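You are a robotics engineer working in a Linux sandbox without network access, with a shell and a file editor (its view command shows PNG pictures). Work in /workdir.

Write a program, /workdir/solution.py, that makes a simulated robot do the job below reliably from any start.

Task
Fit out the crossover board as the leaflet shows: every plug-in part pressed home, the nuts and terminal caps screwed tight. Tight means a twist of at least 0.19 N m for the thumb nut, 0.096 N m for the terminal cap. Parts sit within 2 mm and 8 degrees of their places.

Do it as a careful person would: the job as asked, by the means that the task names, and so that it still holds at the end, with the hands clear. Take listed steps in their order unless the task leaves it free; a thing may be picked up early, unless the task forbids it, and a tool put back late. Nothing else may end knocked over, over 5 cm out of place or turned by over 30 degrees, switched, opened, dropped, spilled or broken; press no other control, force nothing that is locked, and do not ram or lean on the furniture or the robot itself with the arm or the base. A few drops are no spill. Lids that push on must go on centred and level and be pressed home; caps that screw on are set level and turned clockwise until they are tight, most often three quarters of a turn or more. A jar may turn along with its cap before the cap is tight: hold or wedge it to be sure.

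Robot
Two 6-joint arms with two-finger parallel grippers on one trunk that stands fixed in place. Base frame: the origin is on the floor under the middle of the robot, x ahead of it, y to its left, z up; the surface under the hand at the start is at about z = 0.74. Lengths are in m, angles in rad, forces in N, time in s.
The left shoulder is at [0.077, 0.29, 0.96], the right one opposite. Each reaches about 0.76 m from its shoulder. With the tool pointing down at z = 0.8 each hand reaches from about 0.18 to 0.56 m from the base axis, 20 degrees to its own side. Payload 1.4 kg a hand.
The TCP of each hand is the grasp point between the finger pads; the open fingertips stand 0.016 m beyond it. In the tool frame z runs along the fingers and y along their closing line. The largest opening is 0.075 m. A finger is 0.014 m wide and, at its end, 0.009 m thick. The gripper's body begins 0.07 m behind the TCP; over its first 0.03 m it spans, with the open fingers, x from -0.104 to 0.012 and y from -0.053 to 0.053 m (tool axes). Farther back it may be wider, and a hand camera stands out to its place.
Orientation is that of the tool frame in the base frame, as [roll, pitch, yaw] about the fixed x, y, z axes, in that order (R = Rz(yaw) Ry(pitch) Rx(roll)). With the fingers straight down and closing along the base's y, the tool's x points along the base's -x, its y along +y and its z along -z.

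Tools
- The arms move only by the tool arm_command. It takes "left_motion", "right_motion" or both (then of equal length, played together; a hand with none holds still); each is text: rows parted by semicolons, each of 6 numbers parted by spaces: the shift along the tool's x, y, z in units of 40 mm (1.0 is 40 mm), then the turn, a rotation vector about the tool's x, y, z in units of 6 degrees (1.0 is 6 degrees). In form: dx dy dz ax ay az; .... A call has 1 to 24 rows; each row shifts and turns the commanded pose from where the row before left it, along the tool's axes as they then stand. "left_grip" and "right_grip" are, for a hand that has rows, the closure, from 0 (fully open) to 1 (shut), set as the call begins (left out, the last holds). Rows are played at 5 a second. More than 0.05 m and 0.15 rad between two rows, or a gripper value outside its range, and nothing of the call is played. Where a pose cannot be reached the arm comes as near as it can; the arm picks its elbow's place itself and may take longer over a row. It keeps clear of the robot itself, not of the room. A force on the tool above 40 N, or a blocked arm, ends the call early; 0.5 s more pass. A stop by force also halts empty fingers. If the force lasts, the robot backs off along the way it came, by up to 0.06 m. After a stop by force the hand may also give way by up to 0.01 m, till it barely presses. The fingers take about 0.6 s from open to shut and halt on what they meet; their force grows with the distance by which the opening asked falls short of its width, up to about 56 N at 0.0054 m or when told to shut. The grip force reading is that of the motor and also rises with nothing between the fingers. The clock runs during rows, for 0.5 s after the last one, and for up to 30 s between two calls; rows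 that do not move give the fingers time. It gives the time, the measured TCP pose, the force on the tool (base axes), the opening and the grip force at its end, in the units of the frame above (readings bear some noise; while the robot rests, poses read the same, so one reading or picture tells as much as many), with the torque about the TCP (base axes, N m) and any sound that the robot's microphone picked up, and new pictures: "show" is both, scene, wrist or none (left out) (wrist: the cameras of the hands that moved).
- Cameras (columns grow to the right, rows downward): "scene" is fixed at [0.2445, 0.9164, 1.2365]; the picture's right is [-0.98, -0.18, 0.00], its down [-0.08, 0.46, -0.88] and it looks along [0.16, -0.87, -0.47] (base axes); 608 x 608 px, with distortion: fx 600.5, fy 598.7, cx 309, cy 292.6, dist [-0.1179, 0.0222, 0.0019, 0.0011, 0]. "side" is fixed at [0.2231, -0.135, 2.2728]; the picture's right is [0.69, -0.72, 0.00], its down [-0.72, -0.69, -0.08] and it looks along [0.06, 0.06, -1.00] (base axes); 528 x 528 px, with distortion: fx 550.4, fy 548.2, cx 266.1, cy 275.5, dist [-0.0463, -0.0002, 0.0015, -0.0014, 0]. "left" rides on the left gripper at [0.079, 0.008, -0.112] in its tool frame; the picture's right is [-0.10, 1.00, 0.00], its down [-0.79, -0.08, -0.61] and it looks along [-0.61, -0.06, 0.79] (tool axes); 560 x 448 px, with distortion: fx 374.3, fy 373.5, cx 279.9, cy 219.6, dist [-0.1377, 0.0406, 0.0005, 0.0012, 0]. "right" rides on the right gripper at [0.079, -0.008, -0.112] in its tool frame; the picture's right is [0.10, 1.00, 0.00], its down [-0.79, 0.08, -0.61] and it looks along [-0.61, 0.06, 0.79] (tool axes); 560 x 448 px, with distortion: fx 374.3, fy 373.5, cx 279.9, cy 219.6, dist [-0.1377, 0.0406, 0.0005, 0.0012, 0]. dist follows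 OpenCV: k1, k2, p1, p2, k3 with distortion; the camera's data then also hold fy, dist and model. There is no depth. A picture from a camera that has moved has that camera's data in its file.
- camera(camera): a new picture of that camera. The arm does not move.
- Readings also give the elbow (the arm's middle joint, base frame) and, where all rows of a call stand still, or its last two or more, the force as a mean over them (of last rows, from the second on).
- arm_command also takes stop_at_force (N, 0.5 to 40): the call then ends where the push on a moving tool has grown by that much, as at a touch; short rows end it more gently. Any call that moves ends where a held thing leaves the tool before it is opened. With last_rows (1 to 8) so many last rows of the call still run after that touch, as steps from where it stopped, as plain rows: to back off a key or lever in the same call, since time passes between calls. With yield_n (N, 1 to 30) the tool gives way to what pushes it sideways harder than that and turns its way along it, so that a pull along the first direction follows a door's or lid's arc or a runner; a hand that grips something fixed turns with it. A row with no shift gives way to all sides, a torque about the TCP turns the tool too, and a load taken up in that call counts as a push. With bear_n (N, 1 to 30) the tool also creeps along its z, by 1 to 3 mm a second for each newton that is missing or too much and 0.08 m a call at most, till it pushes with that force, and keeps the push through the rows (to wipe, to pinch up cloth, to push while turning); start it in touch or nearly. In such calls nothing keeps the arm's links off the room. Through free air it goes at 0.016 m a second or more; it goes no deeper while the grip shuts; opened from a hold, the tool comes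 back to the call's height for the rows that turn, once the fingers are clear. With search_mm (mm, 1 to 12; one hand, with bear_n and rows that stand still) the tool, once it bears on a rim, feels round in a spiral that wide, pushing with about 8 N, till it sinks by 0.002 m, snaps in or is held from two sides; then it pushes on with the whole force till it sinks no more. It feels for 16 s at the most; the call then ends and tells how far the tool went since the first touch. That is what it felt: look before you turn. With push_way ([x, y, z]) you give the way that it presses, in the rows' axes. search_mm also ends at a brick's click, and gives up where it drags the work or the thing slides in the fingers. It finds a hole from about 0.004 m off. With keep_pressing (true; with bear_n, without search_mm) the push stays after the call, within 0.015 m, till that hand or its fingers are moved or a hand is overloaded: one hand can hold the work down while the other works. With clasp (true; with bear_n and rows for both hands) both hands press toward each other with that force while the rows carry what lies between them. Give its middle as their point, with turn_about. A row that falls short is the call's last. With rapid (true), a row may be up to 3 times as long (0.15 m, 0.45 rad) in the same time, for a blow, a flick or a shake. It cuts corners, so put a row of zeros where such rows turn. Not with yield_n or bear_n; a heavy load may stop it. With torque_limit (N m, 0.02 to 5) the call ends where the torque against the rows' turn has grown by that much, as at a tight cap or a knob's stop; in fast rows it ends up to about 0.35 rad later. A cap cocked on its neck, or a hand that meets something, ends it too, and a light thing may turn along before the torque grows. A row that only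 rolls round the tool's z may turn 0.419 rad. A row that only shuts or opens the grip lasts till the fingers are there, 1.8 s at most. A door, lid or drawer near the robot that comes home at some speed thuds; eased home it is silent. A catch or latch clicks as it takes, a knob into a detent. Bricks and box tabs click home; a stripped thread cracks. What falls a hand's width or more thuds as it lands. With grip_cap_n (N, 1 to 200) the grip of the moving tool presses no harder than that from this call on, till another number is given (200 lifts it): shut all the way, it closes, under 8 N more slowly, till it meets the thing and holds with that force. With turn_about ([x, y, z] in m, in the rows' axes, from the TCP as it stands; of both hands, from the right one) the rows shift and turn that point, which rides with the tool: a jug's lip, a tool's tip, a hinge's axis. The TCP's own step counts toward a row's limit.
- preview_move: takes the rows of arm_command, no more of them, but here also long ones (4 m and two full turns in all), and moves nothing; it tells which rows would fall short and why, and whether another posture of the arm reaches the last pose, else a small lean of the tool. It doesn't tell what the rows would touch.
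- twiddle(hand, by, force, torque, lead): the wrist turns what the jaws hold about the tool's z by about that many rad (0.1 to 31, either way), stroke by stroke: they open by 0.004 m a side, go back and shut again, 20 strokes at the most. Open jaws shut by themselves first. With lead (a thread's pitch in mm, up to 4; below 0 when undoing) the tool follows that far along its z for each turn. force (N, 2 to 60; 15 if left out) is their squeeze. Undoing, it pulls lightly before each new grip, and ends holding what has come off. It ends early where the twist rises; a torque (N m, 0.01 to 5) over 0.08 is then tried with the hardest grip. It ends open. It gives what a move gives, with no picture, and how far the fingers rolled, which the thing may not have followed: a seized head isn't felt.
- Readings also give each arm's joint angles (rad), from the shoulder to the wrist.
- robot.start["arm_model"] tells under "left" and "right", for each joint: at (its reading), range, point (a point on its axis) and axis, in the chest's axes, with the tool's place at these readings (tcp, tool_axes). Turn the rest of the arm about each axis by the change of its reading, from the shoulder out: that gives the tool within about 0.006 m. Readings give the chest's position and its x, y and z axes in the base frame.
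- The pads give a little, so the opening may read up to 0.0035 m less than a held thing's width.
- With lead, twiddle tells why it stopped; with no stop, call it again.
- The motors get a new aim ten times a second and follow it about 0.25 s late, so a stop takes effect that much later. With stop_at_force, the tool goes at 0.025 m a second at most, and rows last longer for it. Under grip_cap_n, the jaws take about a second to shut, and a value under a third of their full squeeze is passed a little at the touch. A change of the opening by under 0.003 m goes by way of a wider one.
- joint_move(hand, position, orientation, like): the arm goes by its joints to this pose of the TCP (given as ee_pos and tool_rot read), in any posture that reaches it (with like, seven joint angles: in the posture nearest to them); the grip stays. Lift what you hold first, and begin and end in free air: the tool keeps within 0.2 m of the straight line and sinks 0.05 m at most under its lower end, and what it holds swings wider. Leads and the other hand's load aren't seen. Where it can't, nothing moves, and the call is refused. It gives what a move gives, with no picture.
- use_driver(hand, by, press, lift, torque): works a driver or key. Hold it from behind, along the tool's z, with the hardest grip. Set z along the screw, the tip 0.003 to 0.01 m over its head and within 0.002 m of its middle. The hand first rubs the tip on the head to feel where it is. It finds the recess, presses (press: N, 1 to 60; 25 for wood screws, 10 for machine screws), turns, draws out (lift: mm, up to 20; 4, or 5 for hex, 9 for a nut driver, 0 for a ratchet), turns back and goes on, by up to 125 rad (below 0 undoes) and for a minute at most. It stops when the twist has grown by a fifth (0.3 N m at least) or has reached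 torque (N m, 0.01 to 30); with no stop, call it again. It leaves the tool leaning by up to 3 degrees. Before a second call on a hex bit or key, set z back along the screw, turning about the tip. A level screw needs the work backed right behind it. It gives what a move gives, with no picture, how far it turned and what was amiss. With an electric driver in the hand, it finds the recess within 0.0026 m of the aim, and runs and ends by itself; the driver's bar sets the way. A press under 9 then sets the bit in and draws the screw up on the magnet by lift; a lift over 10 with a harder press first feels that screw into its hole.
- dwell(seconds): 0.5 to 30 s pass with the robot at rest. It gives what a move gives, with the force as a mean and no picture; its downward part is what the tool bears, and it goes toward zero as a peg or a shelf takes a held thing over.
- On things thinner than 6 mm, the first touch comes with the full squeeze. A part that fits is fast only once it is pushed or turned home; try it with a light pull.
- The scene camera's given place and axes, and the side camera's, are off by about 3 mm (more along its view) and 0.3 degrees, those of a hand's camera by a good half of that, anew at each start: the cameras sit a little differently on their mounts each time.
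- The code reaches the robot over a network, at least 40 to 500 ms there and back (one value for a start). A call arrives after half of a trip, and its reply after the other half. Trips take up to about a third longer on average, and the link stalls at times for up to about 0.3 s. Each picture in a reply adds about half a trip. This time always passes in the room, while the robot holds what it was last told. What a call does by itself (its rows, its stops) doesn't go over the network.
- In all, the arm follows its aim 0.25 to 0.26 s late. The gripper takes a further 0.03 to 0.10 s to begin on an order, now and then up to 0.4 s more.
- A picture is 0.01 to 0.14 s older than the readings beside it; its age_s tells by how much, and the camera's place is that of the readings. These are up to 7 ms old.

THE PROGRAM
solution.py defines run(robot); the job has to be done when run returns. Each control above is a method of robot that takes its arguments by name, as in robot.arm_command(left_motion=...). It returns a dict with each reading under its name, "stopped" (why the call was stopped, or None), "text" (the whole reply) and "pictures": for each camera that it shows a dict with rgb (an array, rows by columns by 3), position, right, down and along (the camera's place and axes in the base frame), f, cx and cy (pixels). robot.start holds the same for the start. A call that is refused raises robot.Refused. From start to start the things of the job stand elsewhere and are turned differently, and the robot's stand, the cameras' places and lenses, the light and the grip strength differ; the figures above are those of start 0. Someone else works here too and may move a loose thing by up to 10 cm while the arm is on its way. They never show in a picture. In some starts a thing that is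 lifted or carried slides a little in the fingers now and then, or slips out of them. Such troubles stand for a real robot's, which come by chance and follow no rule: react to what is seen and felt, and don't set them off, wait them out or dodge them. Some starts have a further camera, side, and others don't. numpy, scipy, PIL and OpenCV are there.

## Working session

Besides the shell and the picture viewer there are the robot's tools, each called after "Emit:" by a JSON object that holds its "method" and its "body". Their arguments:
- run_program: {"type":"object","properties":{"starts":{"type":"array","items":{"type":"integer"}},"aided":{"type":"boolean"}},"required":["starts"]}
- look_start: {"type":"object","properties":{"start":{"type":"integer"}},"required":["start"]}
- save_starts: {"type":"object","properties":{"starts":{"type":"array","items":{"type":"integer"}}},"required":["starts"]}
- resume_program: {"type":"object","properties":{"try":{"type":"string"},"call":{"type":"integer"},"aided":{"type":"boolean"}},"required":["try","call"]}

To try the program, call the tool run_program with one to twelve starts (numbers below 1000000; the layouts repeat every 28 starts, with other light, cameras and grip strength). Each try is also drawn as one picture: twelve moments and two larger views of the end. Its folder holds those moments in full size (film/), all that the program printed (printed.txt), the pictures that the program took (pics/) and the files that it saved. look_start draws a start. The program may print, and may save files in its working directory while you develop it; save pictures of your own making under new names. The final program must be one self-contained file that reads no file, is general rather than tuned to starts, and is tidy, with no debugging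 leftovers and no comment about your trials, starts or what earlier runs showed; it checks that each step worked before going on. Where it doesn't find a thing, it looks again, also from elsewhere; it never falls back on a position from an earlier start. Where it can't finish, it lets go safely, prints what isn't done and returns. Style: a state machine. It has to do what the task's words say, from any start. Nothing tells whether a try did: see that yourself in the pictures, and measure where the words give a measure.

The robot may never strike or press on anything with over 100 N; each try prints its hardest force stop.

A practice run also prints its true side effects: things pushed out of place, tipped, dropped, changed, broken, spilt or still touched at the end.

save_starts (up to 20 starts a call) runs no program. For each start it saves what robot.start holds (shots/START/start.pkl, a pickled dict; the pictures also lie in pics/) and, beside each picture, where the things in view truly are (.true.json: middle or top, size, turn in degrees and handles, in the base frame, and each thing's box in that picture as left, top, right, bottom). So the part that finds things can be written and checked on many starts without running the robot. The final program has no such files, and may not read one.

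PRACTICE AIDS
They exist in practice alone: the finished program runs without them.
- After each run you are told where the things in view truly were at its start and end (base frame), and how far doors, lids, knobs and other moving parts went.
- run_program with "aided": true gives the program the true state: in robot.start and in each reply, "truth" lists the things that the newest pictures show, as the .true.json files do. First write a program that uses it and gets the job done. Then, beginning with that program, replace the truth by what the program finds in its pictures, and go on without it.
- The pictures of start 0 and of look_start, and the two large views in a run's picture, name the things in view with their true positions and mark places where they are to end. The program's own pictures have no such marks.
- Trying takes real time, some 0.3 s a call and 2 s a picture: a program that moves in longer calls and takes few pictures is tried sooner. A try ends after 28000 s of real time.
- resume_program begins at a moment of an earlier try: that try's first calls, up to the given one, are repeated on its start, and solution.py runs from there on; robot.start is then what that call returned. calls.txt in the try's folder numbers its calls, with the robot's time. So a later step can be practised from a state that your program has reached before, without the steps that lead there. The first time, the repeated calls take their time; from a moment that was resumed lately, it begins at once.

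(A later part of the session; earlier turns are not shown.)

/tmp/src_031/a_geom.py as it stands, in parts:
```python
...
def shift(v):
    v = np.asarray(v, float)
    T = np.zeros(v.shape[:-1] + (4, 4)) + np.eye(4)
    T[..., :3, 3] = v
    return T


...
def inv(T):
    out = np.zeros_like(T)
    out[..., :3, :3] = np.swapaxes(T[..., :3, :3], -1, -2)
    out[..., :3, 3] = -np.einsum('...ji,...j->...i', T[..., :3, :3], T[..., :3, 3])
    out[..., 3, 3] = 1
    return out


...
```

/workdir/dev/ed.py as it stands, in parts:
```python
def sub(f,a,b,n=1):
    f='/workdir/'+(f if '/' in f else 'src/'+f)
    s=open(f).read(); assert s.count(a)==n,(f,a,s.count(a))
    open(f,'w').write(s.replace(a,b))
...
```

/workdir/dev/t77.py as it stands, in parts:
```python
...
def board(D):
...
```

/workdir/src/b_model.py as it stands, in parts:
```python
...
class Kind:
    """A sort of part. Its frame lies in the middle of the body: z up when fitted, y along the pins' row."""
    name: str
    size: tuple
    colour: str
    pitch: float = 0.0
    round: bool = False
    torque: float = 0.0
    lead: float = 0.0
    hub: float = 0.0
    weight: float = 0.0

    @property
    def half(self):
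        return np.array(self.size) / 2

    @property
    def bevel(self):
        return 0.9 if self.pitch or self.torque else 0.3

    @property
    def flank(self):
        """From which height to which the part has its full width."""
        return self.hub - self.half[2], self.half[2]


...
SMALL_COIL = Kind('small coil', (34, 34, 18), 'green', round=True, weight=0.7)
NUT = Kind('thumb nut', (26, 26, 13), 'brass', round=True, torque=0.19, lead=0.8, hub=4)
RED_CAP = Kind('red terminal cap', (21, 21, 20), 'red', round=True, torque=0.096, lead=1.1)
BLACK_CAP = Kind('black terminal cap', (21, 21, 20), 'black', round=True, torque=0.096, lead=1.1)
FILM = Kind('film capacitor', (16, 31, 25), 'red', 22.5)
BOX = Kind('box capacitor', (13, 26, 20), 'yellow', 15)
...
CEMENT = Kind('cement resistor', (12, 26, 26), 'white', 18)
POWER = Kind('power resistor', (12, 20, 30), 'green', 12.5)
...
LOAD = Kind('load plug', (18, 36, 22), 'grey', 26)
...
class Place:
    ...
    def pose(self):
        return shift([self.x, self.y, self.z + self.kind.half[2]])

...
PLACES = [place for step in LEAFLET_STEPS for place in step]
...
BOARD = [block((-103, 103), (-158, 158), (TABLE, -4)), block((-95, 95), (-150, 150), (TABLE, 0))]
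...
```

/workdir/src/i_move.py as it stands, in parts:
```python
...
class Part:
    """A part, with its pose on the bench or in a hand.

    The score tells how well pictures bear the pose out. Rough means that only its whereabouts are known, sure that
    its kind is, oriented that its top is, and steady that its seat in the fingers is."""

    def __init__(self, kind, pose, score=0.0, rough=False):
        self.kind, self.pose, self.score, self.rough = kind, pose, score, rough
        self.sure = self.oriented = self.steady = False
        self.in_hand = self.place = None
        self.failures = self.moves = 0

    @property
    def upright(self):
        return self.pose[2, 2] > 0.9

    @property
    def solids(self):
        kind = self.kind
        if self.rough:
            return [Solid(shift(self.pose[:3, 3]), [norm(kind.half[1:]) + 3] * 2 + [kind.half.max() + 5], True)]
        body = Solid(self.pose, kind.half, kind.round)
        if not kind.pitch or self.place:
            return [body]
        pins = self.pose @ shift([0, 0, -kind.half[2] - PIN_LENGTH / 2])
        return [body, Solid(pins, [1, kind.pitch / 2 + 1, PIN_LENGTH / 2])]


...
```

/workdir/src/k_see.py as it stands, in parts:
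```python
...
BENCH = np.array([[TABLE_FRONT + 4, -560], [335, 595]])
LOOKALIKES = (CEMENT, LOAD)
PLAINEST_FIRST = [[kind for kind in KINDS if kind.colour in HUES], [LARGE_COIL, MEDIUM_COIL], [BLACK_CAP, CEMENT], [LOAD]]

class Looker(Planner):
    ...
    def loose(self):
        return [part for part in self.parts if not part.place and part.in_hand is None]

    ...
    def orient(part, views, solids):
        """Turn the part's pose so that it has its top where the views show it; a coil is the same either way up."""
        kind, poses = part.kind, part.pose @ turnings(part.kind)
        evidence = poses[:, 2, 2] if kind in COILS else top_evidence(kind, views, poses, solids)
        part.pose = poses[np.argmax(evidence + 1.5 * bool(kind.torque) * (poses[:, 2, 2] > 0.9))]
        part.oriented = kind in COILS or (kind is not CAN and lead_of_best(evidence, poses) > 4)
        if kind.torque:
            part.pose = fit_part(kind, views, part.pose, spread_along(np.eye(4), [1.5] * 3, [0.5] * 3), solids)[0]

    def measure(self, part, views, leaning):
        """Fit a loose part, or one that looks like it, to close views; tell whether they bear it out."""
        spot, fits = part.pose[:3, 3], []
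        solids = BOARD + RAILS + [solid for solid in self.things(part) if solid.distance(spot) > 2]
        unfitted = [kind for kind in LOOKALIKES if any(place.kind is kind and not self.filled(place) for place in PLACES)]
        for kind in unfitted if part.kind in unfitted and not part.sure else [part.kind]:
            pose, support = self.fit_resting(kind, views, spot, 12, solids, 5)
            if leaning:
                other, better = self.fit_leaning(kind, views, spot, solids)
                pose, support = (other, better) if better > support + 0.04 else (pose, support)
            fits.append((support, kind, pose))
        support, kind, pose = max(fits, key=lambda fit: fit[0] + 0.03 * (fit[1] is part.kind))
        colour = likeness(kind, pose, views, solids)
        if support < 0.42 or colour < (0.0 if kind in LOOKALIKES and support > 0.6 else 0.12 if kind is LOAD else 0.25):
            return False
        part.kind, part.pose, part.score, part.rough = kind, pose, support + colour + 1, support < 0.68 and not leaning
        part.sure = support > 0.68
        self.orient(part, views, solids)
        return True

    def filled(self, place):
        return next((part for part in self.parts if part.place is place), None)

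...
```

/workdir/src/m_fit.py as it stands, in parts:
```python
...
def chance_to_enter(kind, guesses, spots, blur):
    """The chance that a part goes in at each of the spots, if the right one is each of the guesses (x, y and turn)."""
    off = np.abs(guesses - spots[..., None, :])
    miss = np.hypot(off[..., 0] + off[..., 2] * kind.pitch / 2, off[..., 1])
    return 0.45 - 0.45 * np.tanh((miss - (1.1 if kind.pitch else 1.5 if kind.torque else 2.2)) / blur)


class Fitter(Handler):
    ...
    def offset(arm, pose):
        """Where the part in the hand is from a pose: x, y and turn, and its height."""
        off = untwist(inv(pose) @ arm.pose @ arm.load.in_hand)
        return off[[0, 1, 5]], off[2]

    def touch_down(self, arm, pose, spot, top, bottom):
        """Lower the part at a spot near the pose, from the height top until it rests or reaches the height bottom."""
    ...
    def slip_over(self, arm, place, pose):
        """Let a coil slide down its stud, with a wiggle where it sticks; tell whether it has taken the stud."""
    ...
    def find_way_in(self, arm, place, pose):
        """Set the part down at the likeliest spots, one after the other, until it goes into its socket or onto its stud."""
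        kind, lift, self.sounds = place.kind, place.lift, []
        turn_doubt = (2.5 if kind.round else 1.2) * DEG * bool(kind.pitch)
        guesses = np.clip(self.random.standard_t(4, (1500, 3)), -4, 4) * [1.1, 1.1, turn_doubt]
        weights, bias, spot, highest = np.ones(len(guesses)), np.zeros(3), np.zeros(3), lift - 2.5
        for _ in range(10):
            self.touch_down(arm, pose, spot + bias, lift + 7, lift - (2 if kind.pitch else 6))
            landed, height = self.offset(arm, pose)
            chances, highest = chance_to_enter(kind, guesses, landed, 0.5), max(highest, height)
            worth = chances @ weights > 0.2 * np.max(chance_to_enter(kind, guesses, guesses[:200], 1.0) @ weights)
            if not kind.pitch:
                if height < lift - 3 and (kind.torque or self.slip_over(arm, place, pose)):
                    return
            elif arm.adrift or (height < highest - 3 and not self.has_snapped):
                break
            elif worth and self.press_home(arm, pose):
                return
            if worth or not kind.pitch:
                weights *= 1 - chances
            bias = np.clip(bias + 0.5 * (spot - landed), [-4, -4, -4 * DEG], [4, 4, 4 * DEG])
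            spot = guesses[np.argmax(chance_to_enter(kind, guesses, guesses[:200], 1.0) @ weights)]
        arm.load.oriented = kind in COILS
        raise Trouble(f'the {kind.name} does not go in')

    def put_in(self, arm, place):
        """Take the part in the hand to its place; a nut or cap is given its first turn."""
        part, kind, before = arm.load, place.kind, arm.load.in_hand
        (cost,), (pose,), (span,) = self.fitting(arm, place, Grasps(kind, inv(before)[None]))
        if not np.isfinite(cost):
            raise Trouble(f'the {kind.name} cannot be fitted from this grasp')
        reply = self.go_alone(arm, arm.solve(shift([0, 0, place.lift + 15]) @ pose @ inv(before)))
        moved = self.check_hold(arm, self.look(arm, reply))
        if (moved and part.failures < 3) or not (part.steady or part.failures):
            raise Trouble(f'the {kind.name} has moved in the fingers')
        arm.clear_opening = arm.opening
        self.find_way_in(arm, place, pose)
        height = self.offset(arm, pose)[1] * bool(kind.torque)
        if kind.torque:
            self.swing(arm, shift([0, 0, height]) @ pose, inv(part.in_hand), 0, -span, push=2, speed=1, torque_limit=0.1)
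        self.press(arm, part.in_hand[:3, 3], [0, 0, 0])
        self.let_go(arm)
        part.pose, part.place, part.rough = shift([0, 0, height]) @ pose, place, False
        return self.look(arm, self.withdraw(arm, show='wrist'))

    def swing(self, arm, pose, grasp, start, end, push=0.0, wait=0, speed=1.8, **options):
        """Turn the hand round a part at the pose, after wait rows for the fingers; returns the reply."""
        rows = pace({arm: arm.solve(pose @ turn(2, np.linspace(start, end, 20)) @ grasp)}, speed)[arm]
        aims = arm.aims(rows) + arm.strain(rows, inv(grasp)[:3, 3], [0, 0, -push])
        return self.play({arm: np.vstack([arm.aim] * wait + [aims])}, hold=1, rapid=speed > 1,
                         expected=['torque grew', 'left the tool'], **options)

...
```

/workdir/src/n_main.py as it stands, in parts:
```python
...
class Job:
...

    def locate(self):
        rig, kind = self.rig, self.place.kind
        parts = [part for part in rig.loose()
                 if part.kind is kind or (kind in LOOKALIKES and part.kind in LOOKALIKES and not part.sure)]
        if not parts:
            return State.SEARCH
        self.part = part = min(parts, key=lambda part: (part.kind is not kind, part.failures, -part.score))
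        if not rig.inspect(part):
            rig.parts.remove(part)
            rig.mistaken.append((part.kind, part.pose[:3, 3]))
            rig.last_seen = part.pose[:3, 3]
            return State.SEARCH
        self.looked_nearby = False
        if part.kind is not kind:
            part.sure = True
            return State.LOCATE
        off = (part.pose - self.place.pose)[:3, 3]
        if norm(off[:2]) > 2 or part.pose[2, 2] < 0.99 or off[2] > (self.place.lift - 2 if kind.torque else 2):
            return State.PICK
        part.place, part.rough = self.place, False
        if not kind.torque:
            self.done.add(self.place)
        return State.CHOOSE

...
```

```bash
cd /workdir; cp -r src /tmp/src_036; python - <<'E'
import sys,re; sys.path.insert(0,'dev')
from ed import *
sub('src/b_model.py',"    lead: float = 0.0\n","    lead: float = 0.0\n    thread: float = 0.0\n")
sub('src/b_model.py',"torque=0.19, lead=0.8, hub=4)","torque=0.19, lead=0.8, thread=5, hub=4)")
sub('src/b_model.py',"torque=0.096, lead=1.1)","torque=0.096, lead=1.1, thread=3.3)",2)
sub('src/b_model.py','''    """A sort of part. Its frame lies in the middle of the body: z up when fitted, y along the pins' row."""''',
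'''    """A sort of part. Its frame lies in the middle of the body: z up when fitted, y along the pins' row.

    Pitch is the distance between its pins; a screwed part goes down by lead in a turn, and by thread in all."""''')
sub('src/k_see.py',"LOOKALIKES = (CEMENT, LOAD)\n","LOOKALIKES = {CEMENT: LOAD, NUT: BOX, RED_CAP: FILM, SMALL_COIL: POWER}\nLOOKALIKES |= {twin: kind for kind, twin in LOOKALIKES.items()}\n")
sub('src/k_see.py',"""        unfitted = [kind for kind in LOOKALIKES if any(place.kind is kind and not self.filled(place) for place in PLACES)]
        for kind in unfitted if part.kind in unfitted and not part.sure else [part.kind]:
""","""        twins = {place.kind for place in PLACES if place.kind is LOOKALIKES.get(part.kind) and not (part.sure or self.filled(place))}
        for kind in [part.kind, *twins]:
""")
sub('src/k_see.py',"(0.0 if kind in LOOKALIKES and support > 0.6","(0.0 if kind in (CEMENT, LOAD) and support > 0.6")
sub('src/n_main.py',"""        parts = [part for part in rig.loose()
                 if part.kind is kind or (kind in LOOKALIKES and part.kind in LOOKALIKES and not part.sure)]
""","""        parts = [part for part in rig.loose() if part.kind is kind or (part.kind is LOOKALIKES.get(kind) and not part.sure)]
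""")
sub('src/n_main.py',"key=lambda part: (part.kind is not kind, part.failures, -part.score))","key=lambda part: (part.kind is not kind, part.failures - 5 * part.on_board, -part.score))")
sub('src/n_main.py',"    def locate(self):\n",'    def locate(self):\n        """Take a close look at a part for the place, above all at one that lies loose on the board."""\n')
sub('src/i_move.py',"""    @property
    def solids(self):
        kind = self.kind
""","""    @property
    def on_board(self):
        return bool(np.all(np.abs(self.pose[:2, 3]) < BOARD[1].half[:2]))

    @property
    def solids(self):
        kind = self.kind
""")
sub('src/m_fit.py','''        """Set the part down at the likeliest spots, one after the other, until it goes into its socket or onto its stud."""
''','''        """Set the part down at the likeliest spots, one after the other, until it goes into its socket or onto its stud.

        A nut or cap first feels the top of its stud, so that it shows when it sinks below that."""
''')
sub('src/m_fit.py',"""lift - 2.5
        for _ in range(10):
            self.touch_down(arm, pose, spot + bias, lift + 7, lift - (2 if kind.pitch else 6))
            landed, height = self.offset(arm, pose)
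            chances, highest = chance_to_enter(kind, guesses, landed, 0.5), max(highest, height)
            worth = chances @ weights > 0.2 * np.max(chance_to_enter(kind, guesses, guesses[:200], 1.0) @ weights)
            if not kind.pitch:
                if height < lift - 3 and (kind.torque or self.slip_over(arm, place, pose)):
                    return
""","""lift - 2.5
        if kind.torque:
            self.touch_down(arm, pose, 5 * (inv(pose) @ arm.pose)[:3, 1] * [1, 1, 0], lift + 7, lift - 7)
            highest = self.offset(arm, pose)[1]
        for _ in range(10):
            bottom = lift - 2 if kind.pitch else min(highest - 6, lift - 5) if kind.torque else lift - 6
            self.touch_down(arm, pose, spot + bias, lift + 7, bottom)
            landed, height = self.offset(arm, pose)
            chances, highest = chance_to_enter(kind, guesses, landed, 0.5), max(highest, height)
            worth = chances @ weights > 0.2 * np.max(chance_to_enter(kind, guesses, guesses[:200], 1.0) @ weights)
            if kind.torque:
                if height < min(highest - 2, lift):
                    return
            elif not kind.pitch:
                if height < lift - 3 and self.slip_over(arm, place, pose):
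                    return
""")
sub('src/m_fit.py',"""        height = self.offset(arm, pose)[1] * bool(kind.torque)
        if kind.torque:
            self.swing(arm, shift([0, 0, height]) @ pose, inv(part.in_hand), 0, -span, push=2, speed=1, torque_limit=0.1)
""","""        if kind.torque:
            entered = shift([0, 0, self.offset(arm, pose)[1]]) @ pose
            self.swing(arm, entered, inv(part.in_hand), 0, -span, push=2, speed=1, torque_limit=0.1)
""")
sub('src/m_fit.py',"part.pose, part.place, part.rough = shift([0, 0, height]) @ pose, place, False","part.pose, part.place, part.rough = shift([0, 0, kind.thread]) @ pose, place, False")
E
grep -n "LOOKALIKES" src/*.py | cut -c1-150; sed -n '/def find_way_in/,/def swing/p' src/m_fit.py
```

```text
src/k_see.py:9:LOOKALIKES = {CEMENT: LOAD, NUT: BOX, RED_CAP: FILM, SMALL_COIL: POWER}
src/k_see.py:10:LOOKALIKES |= {twin: kind for kind, twin in LOOKALIKES.items()}
src/k_see.py:210:        twins = {place.kind for place in PLACES if place.kind is LOOKALIKES.get(part.kind) and not (part.sure or self.filled(place))}
src/n_main.py:79:        parts = [part for part in rig.loose() if part.kind is kind or (part.kind is LOOKALIKES.get(kind) and not part.sure)]
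    def find_way_in(self, arm, place, pose):
        """Set the part down at the likeliest spots, one after the other, until it goes into its socket or onto its stud.

        A nut or cap first feels the top of its stud, so that it shows when it sinks below that."""
        kind, lift, self.sounds = place.kind, place.lift, []
        turn_doubt = (2.5 if kind.round else 1.2) * DEG * bool(kind.pitch)
        guesses = np.clip(self.random.standard_t(4, (1500, 3)), -4, 4) * [1.1, 1.1, turn_doubt]
        weights, bias, spot, highest = np.ones(len(guesses)), np.zeros(3), np.zeros(3), lift - 2.5
        if kind.torque:
            self.touch_down(arm, pose, 5 * (inv(pose) @ arm.pose)[:3, 1] * [1, 1, 0], lift + 7, lift - 7)
            highest = self.offset(arm, pose)[1]
        for _ in range(10):
            bottom = lift - 2 if kind.pitch else min(highest - 6, lift - 5) if kind.torque else lift - 6
            self.touch_down(arm, pose, spot + bias, lift + 7, bottom)
            landed, height = self.offset(arm, pose)
            chances, highest = chance_to_enter(kind, guesses, landed, 0.5), max(highest, height)
            worth = chances @ weights > 0.2 * np.max(chance_to_enter(kind, guesses, guesses[:200], 1.0) @ weights)
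            if kind.torque:
                if height < min(highest - 2, lift):
                    return
            elif not kind.pitch:
                if height < lift - 3 and self.slip_over(arm, place, pose):
                    return
            elif arm.adrift or (height < highest - 3 and not self.has_snapped):
                break
            elif worth and self.press_home(arm, pose):
                return
            if worth or not kind.pitch:
                weights *= 1 - chances
            bias = np.clip(bias + 0.5 * (spot - landed), [-4, -4, -4 * DEG], [4, 4, 4 * DEG])
            spot = guesses[np.argmax(chance_to_enter(kind, guesses, guesses[:200], 1.0) @ weights)]
        arm.load.oriented = kind in COILS
        raise Trouble(f'the {kind.name} does not go in')

    def put_in(self, arm, place):
        """Take the part in the hand to its place; a nut or cap is given its first turn."""
        part, kind, before = arm.load, place.kind, arm.load.in_hand
        (cost,), (pose,), (span,) = self.fitting(arm, place, Grasps(kind, inv(before)[None]))
        if not np.isfinite(cost):
            raise Trouble(f'the {kind.name} cannot be fitted from this grasp')
        reply = self.go_alone(arm, arm.solve(shift([0, 0, place.lift + 15]) @ pose @ inv(before)))
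        moved = self.check_hold(arm, self.look(arm, reply))
        if (moved and part.failures < 3) or not (part.steady or part.failures):
            raise Trouble(f'the {kind.name} has moved in the fingers')
        arm.clear_opening = arm.opening
        self.find_way_in(arm, place, pose)
        if kind.torque:
            entered = shift([0, 0, self.offset(arm, pose)[1]]) @ pose
            self.swing(arm, entered, inv(part.in_hand), 0, -span, push=2, speed=1, torque_limit=0.1)
        self.press(arm, part.in_hand[:3, 3], [0, 0, 0])
        self.let_go(arm)
        part.pose, part.place, part.rough = shift([0, 0, kind.thread]) @ pose, place, False
        return self.look(arm, self.withdraw(arm, show='wrist'))

    def swing(self, arm, pose, grasp, start, end, push=0.0, wait=0, speed=1.8, **options):
```

```bash
cd /workdir; python - <<'E'
import sys,re; sys.path.insert(0,'dev')
from ed import *
sub('src/m_fit.py',"""        weights, bias, spot, highest = np.ones(len(guesses)), np.zeros(3), np.zeros(3), lift - 2.5
        if kind.torque:
            self.touch_down(arm, pose, 5 * (inv(pose) @ arm.pose)[:3, 1] * [1, 1, 0], lift + 7, lift - 7)
            highest = self.offset(arm, pose)[1]
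        for _ in range(10):
            bottom = lift - 2 if kind.pitch else min(highest - 6, lift - 5) if kind.torque else lift - 6
""","""        weights, bias, spot = np.ones(len(guesses)), np.zeros(3), np.zeros(3)
        highest, bottom = lift - 2.5, lift - (2 if kind.pitch else 6)
        if kind.torque:
            self.touch_down(arm, pose, 5 * (inv(pose) @ arm.pose)[:3, 1] * [1, 1, 0], lift + 7, bottom - 1)
            highest = self.offset(arm, pose)[1]
            bottom = highest - 6
        for _ in range(10):
""")
sub('src/m_fit.py',"                if height < min(highest - 2, lift):\n","                if height + 2 < highest < lift + 5:\n")
E
python dev/build.py dev/harness.py dev/trace.py; grep -n "" runs/036_start123/log.txt | sed -n '/#26[0-9] .*LOCATE thumb/,/#38[0-9]/p' | cut -d: -f2- | cut -c1-150 | grep -v "touch" | head -40;  grep -B12 -A3 '!!! PICK' runs/036_start117/log.txt runs/036_start123/log.txt | cut -d- -f2- | cut -c1-150
```

```text
3096 lines
#263 t759 cpu22 LOCATE thumb nut
      top [0.0, 0.0, 0.0]
    measure thumb nut 2 True [230.4, -212.6, -4.6] up [-1.0, 0.0, -0.0] score 1.15 rough 
      top [7.2, 0.0, 0.0]
    measure thumb nut 3 True [234.1, -204.8, -7.1] up [-0.0, -0.0, 1.0] score 1.56  oriented
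#269 t772 cpu24 PICK 
    pick right closing [-0.5, 0.87, 0.0] z [0.44, 0.25, -0.86] at [-7.6, -4.4, 15.1] down -0.87
    refit #270 0.79 [-2.4, -1.6, -0.7, -0.0, 0.0, 0.1]
    settle #275 [-0.1, 0.0, 2.0]
    took #279 right [26.0, 26.0] 23.8
    refit #280 0.82 [1.2, 0.4, -0.4, -0.7, 1.5, -0.0]
      hold 0.75   [0.3, -0.1, 0.2, -0.1, 0.3, -0.0] TRUE [2.0, 2.5, -2.5] yaw 14 tilt 0 vs 1
#280 t789 cpu24 DECIDE 
#280 t789 cpu24 FIT 
    refit #282 0.79 [0.9, 0.4, -0.6, -0.7, 1.2, 0.0]
      hold 0.77   [0.1, -0.0, 0.0, -0.1, 0.3, -0.0] TRUE [-2.3, 4.2, -2.3] yaw 14 tilt 1 vs 1
    hover right learned True trim [-0.2, 0.1, 0.1, -0.0, 0.0, 0.0] tool z [-0.2, 0.46, -0.86]
!!! FIT: the thumb nut does not go in
#292 t833 cpu24 RECOVER 
#294 t836 cpu24 EXAMINE 
    refit #297 0.79 [0.2, -0.1, -0.7, -0.9, 1.4, -0.0]
      hold 0.76   [-0.1, -0.2, -0.5, -0.1, 0.1, -0.0] TRUE [2.0, 4.0, 1.2] yaw 16 tilt 37 vs 37
    refit #297 0.68 [1.9, -0.6, -1.8, 0.3, -1.3, -0.0]
      top [2.7, 1.4, 1.1]
      top [5.5, 0.0, 2.8]
    refit #300 0.8 [0.3, 0.2, -0.1, -0.8, 0.9, 0.0]
      hold 0.78   [0.1, 0.0, 0.1, -0.2, 0.2, -0.0] TRUE [0.4, 4.9, 1.6] yaw 9 tilt 50 vs 50
    refit #300 0.77 [1.2, 0.6, -2.3, 0.5, -0.2, 0.0]
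      top [3.4, 0.8, 0.1]
      top [6.2, 0.0, 2.8]
    examined [-0.1, -0.2, -0.4, -0.2, 0.3, -0.0]
#301 t846 cpu25 DECIDE 
#301 t846 cpu25 FIT 
    refit #303 0.74 [0.7, 0.5, -0.5, 0.4, -0.7, 0.0]
      hold 0.73   [-0.0, -0.0, -0.1, -0.0, 0.1, -0.0] TRUE [-2.4, 3.3, -1.3] yaw 14 tilt 0 vs 0
    hover right learned True trim [0.2, 0.0, 0.1, 0.1, -0.0, 0.0] tool z [-0.2, 0.48, -0.86]
!!! FIT: the thumb nut does not go in
#313 t891 cpu25 RECOVER 
#315 t894 cpu25 EXAMINE 
    refit #318 0.79 [0.2, 0.3, -0.2, -0.5, 0.8, -0.0]
#0 t0 cpu0 FIND_BOARD 
#14 t36 cpu2 SURVEY 
    stock 36 [('thumb ', [-87.0, -279.0], 2.6), ('thumb ', [140.0, -186.0], 2.5), ('small ', [62.0, -321.0], 2.5), ('thumb ', [49.0, -218.0], 2.5), ('
#47 t129 cpu13 LOCATE large coil
    measure large coil 2 True [-25.7, -519.6, -4.9] up [0.01, 0.01, 1.0] score 1.66  oriented
#49 t145 cpu13 PICK 
    pick right closing [0.71, -0.71, 0.0] z [0.23, 0.23, -0.94] at [-2.7, -2.7, 11.0] down -0.94
    refit #51 0.78 [1.6, 1.4, -0.0, -0.0, 0.0, -0.0]
runs/036_start117/log.txt:!!! PICK: the fingers have missed the large coil
#58 t165 cpu14 RECOVER 
#61 t170 cpu14 LOCATE large coil
    measure large coil 2 False [-24.1, -518.2, -4.9] up [0.01, 0.01, 1.0] score 1.66  oriented
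-
      hold 0.85   [-0.0, -0.0, 0.0, -0.1, 0.0, 0.0] TRUE [-0.7, 0.6, 0.8] yaw -1 tilt 0 vs 0
    hover right learned True trim [-0.4, -0.4, 0.2, -0.1, 0.0, 0.1] tool z [0.19, 0.1, -0.98]
    touch #642 aim [0.0, 0.0, 0.0] got [-0.2, 0.6, 0.3] z 6.7 TRUE [-0.7, -0.3, 0.8] yaw -1 tilt 0 vs 0
    #643 ['heard: snap'] 
      press True [-0.5, 0.9, 0.4] z -0.0 TRUE [-1.0, 1.0, 0.5] yaw -0 tilt 0 vs 0
    release right off [0.4, -0.6, 0.1] tool x [-0.86, -0.46, -0.22] z [0.19, 0.1, -0.98]
    seen can ca True 1 0.9 0.49 [-0.0, -0.0, -0.2] h 0.0 TRUE [-0.5, 0.1, 0.5] yaw -0 tilt 0 vs 0
#647 t1764 cpu51 LOCATE link plug
    measure link plug 2 True [168.0, 260.9, -9.5] up [0.0, 1.0, 0.0] score 1.51  oriented
#652 t1773 cpu51 PICK 
    pick left closing [-1.0, 0.0, -0.0] z [-0.0, -1.0, -0.0] at [0.0, 10.9, -6.0] down -1.0
    refit #654 0.59 [0.4, -0.2, 1.7, 0.0, -1.2, -0.1]
runs/036_start123/log.txt:!!! PICK: the fingers have missed the link plug
#660 t1790 cpu52 RECOVER 
#663 t1794 cpu52 LOCATE link plug
    measure link plug 2 True [167.6, 261.9, -10.4] up [-1.0, -0.0, -0.0] score 1.66  oriented
```

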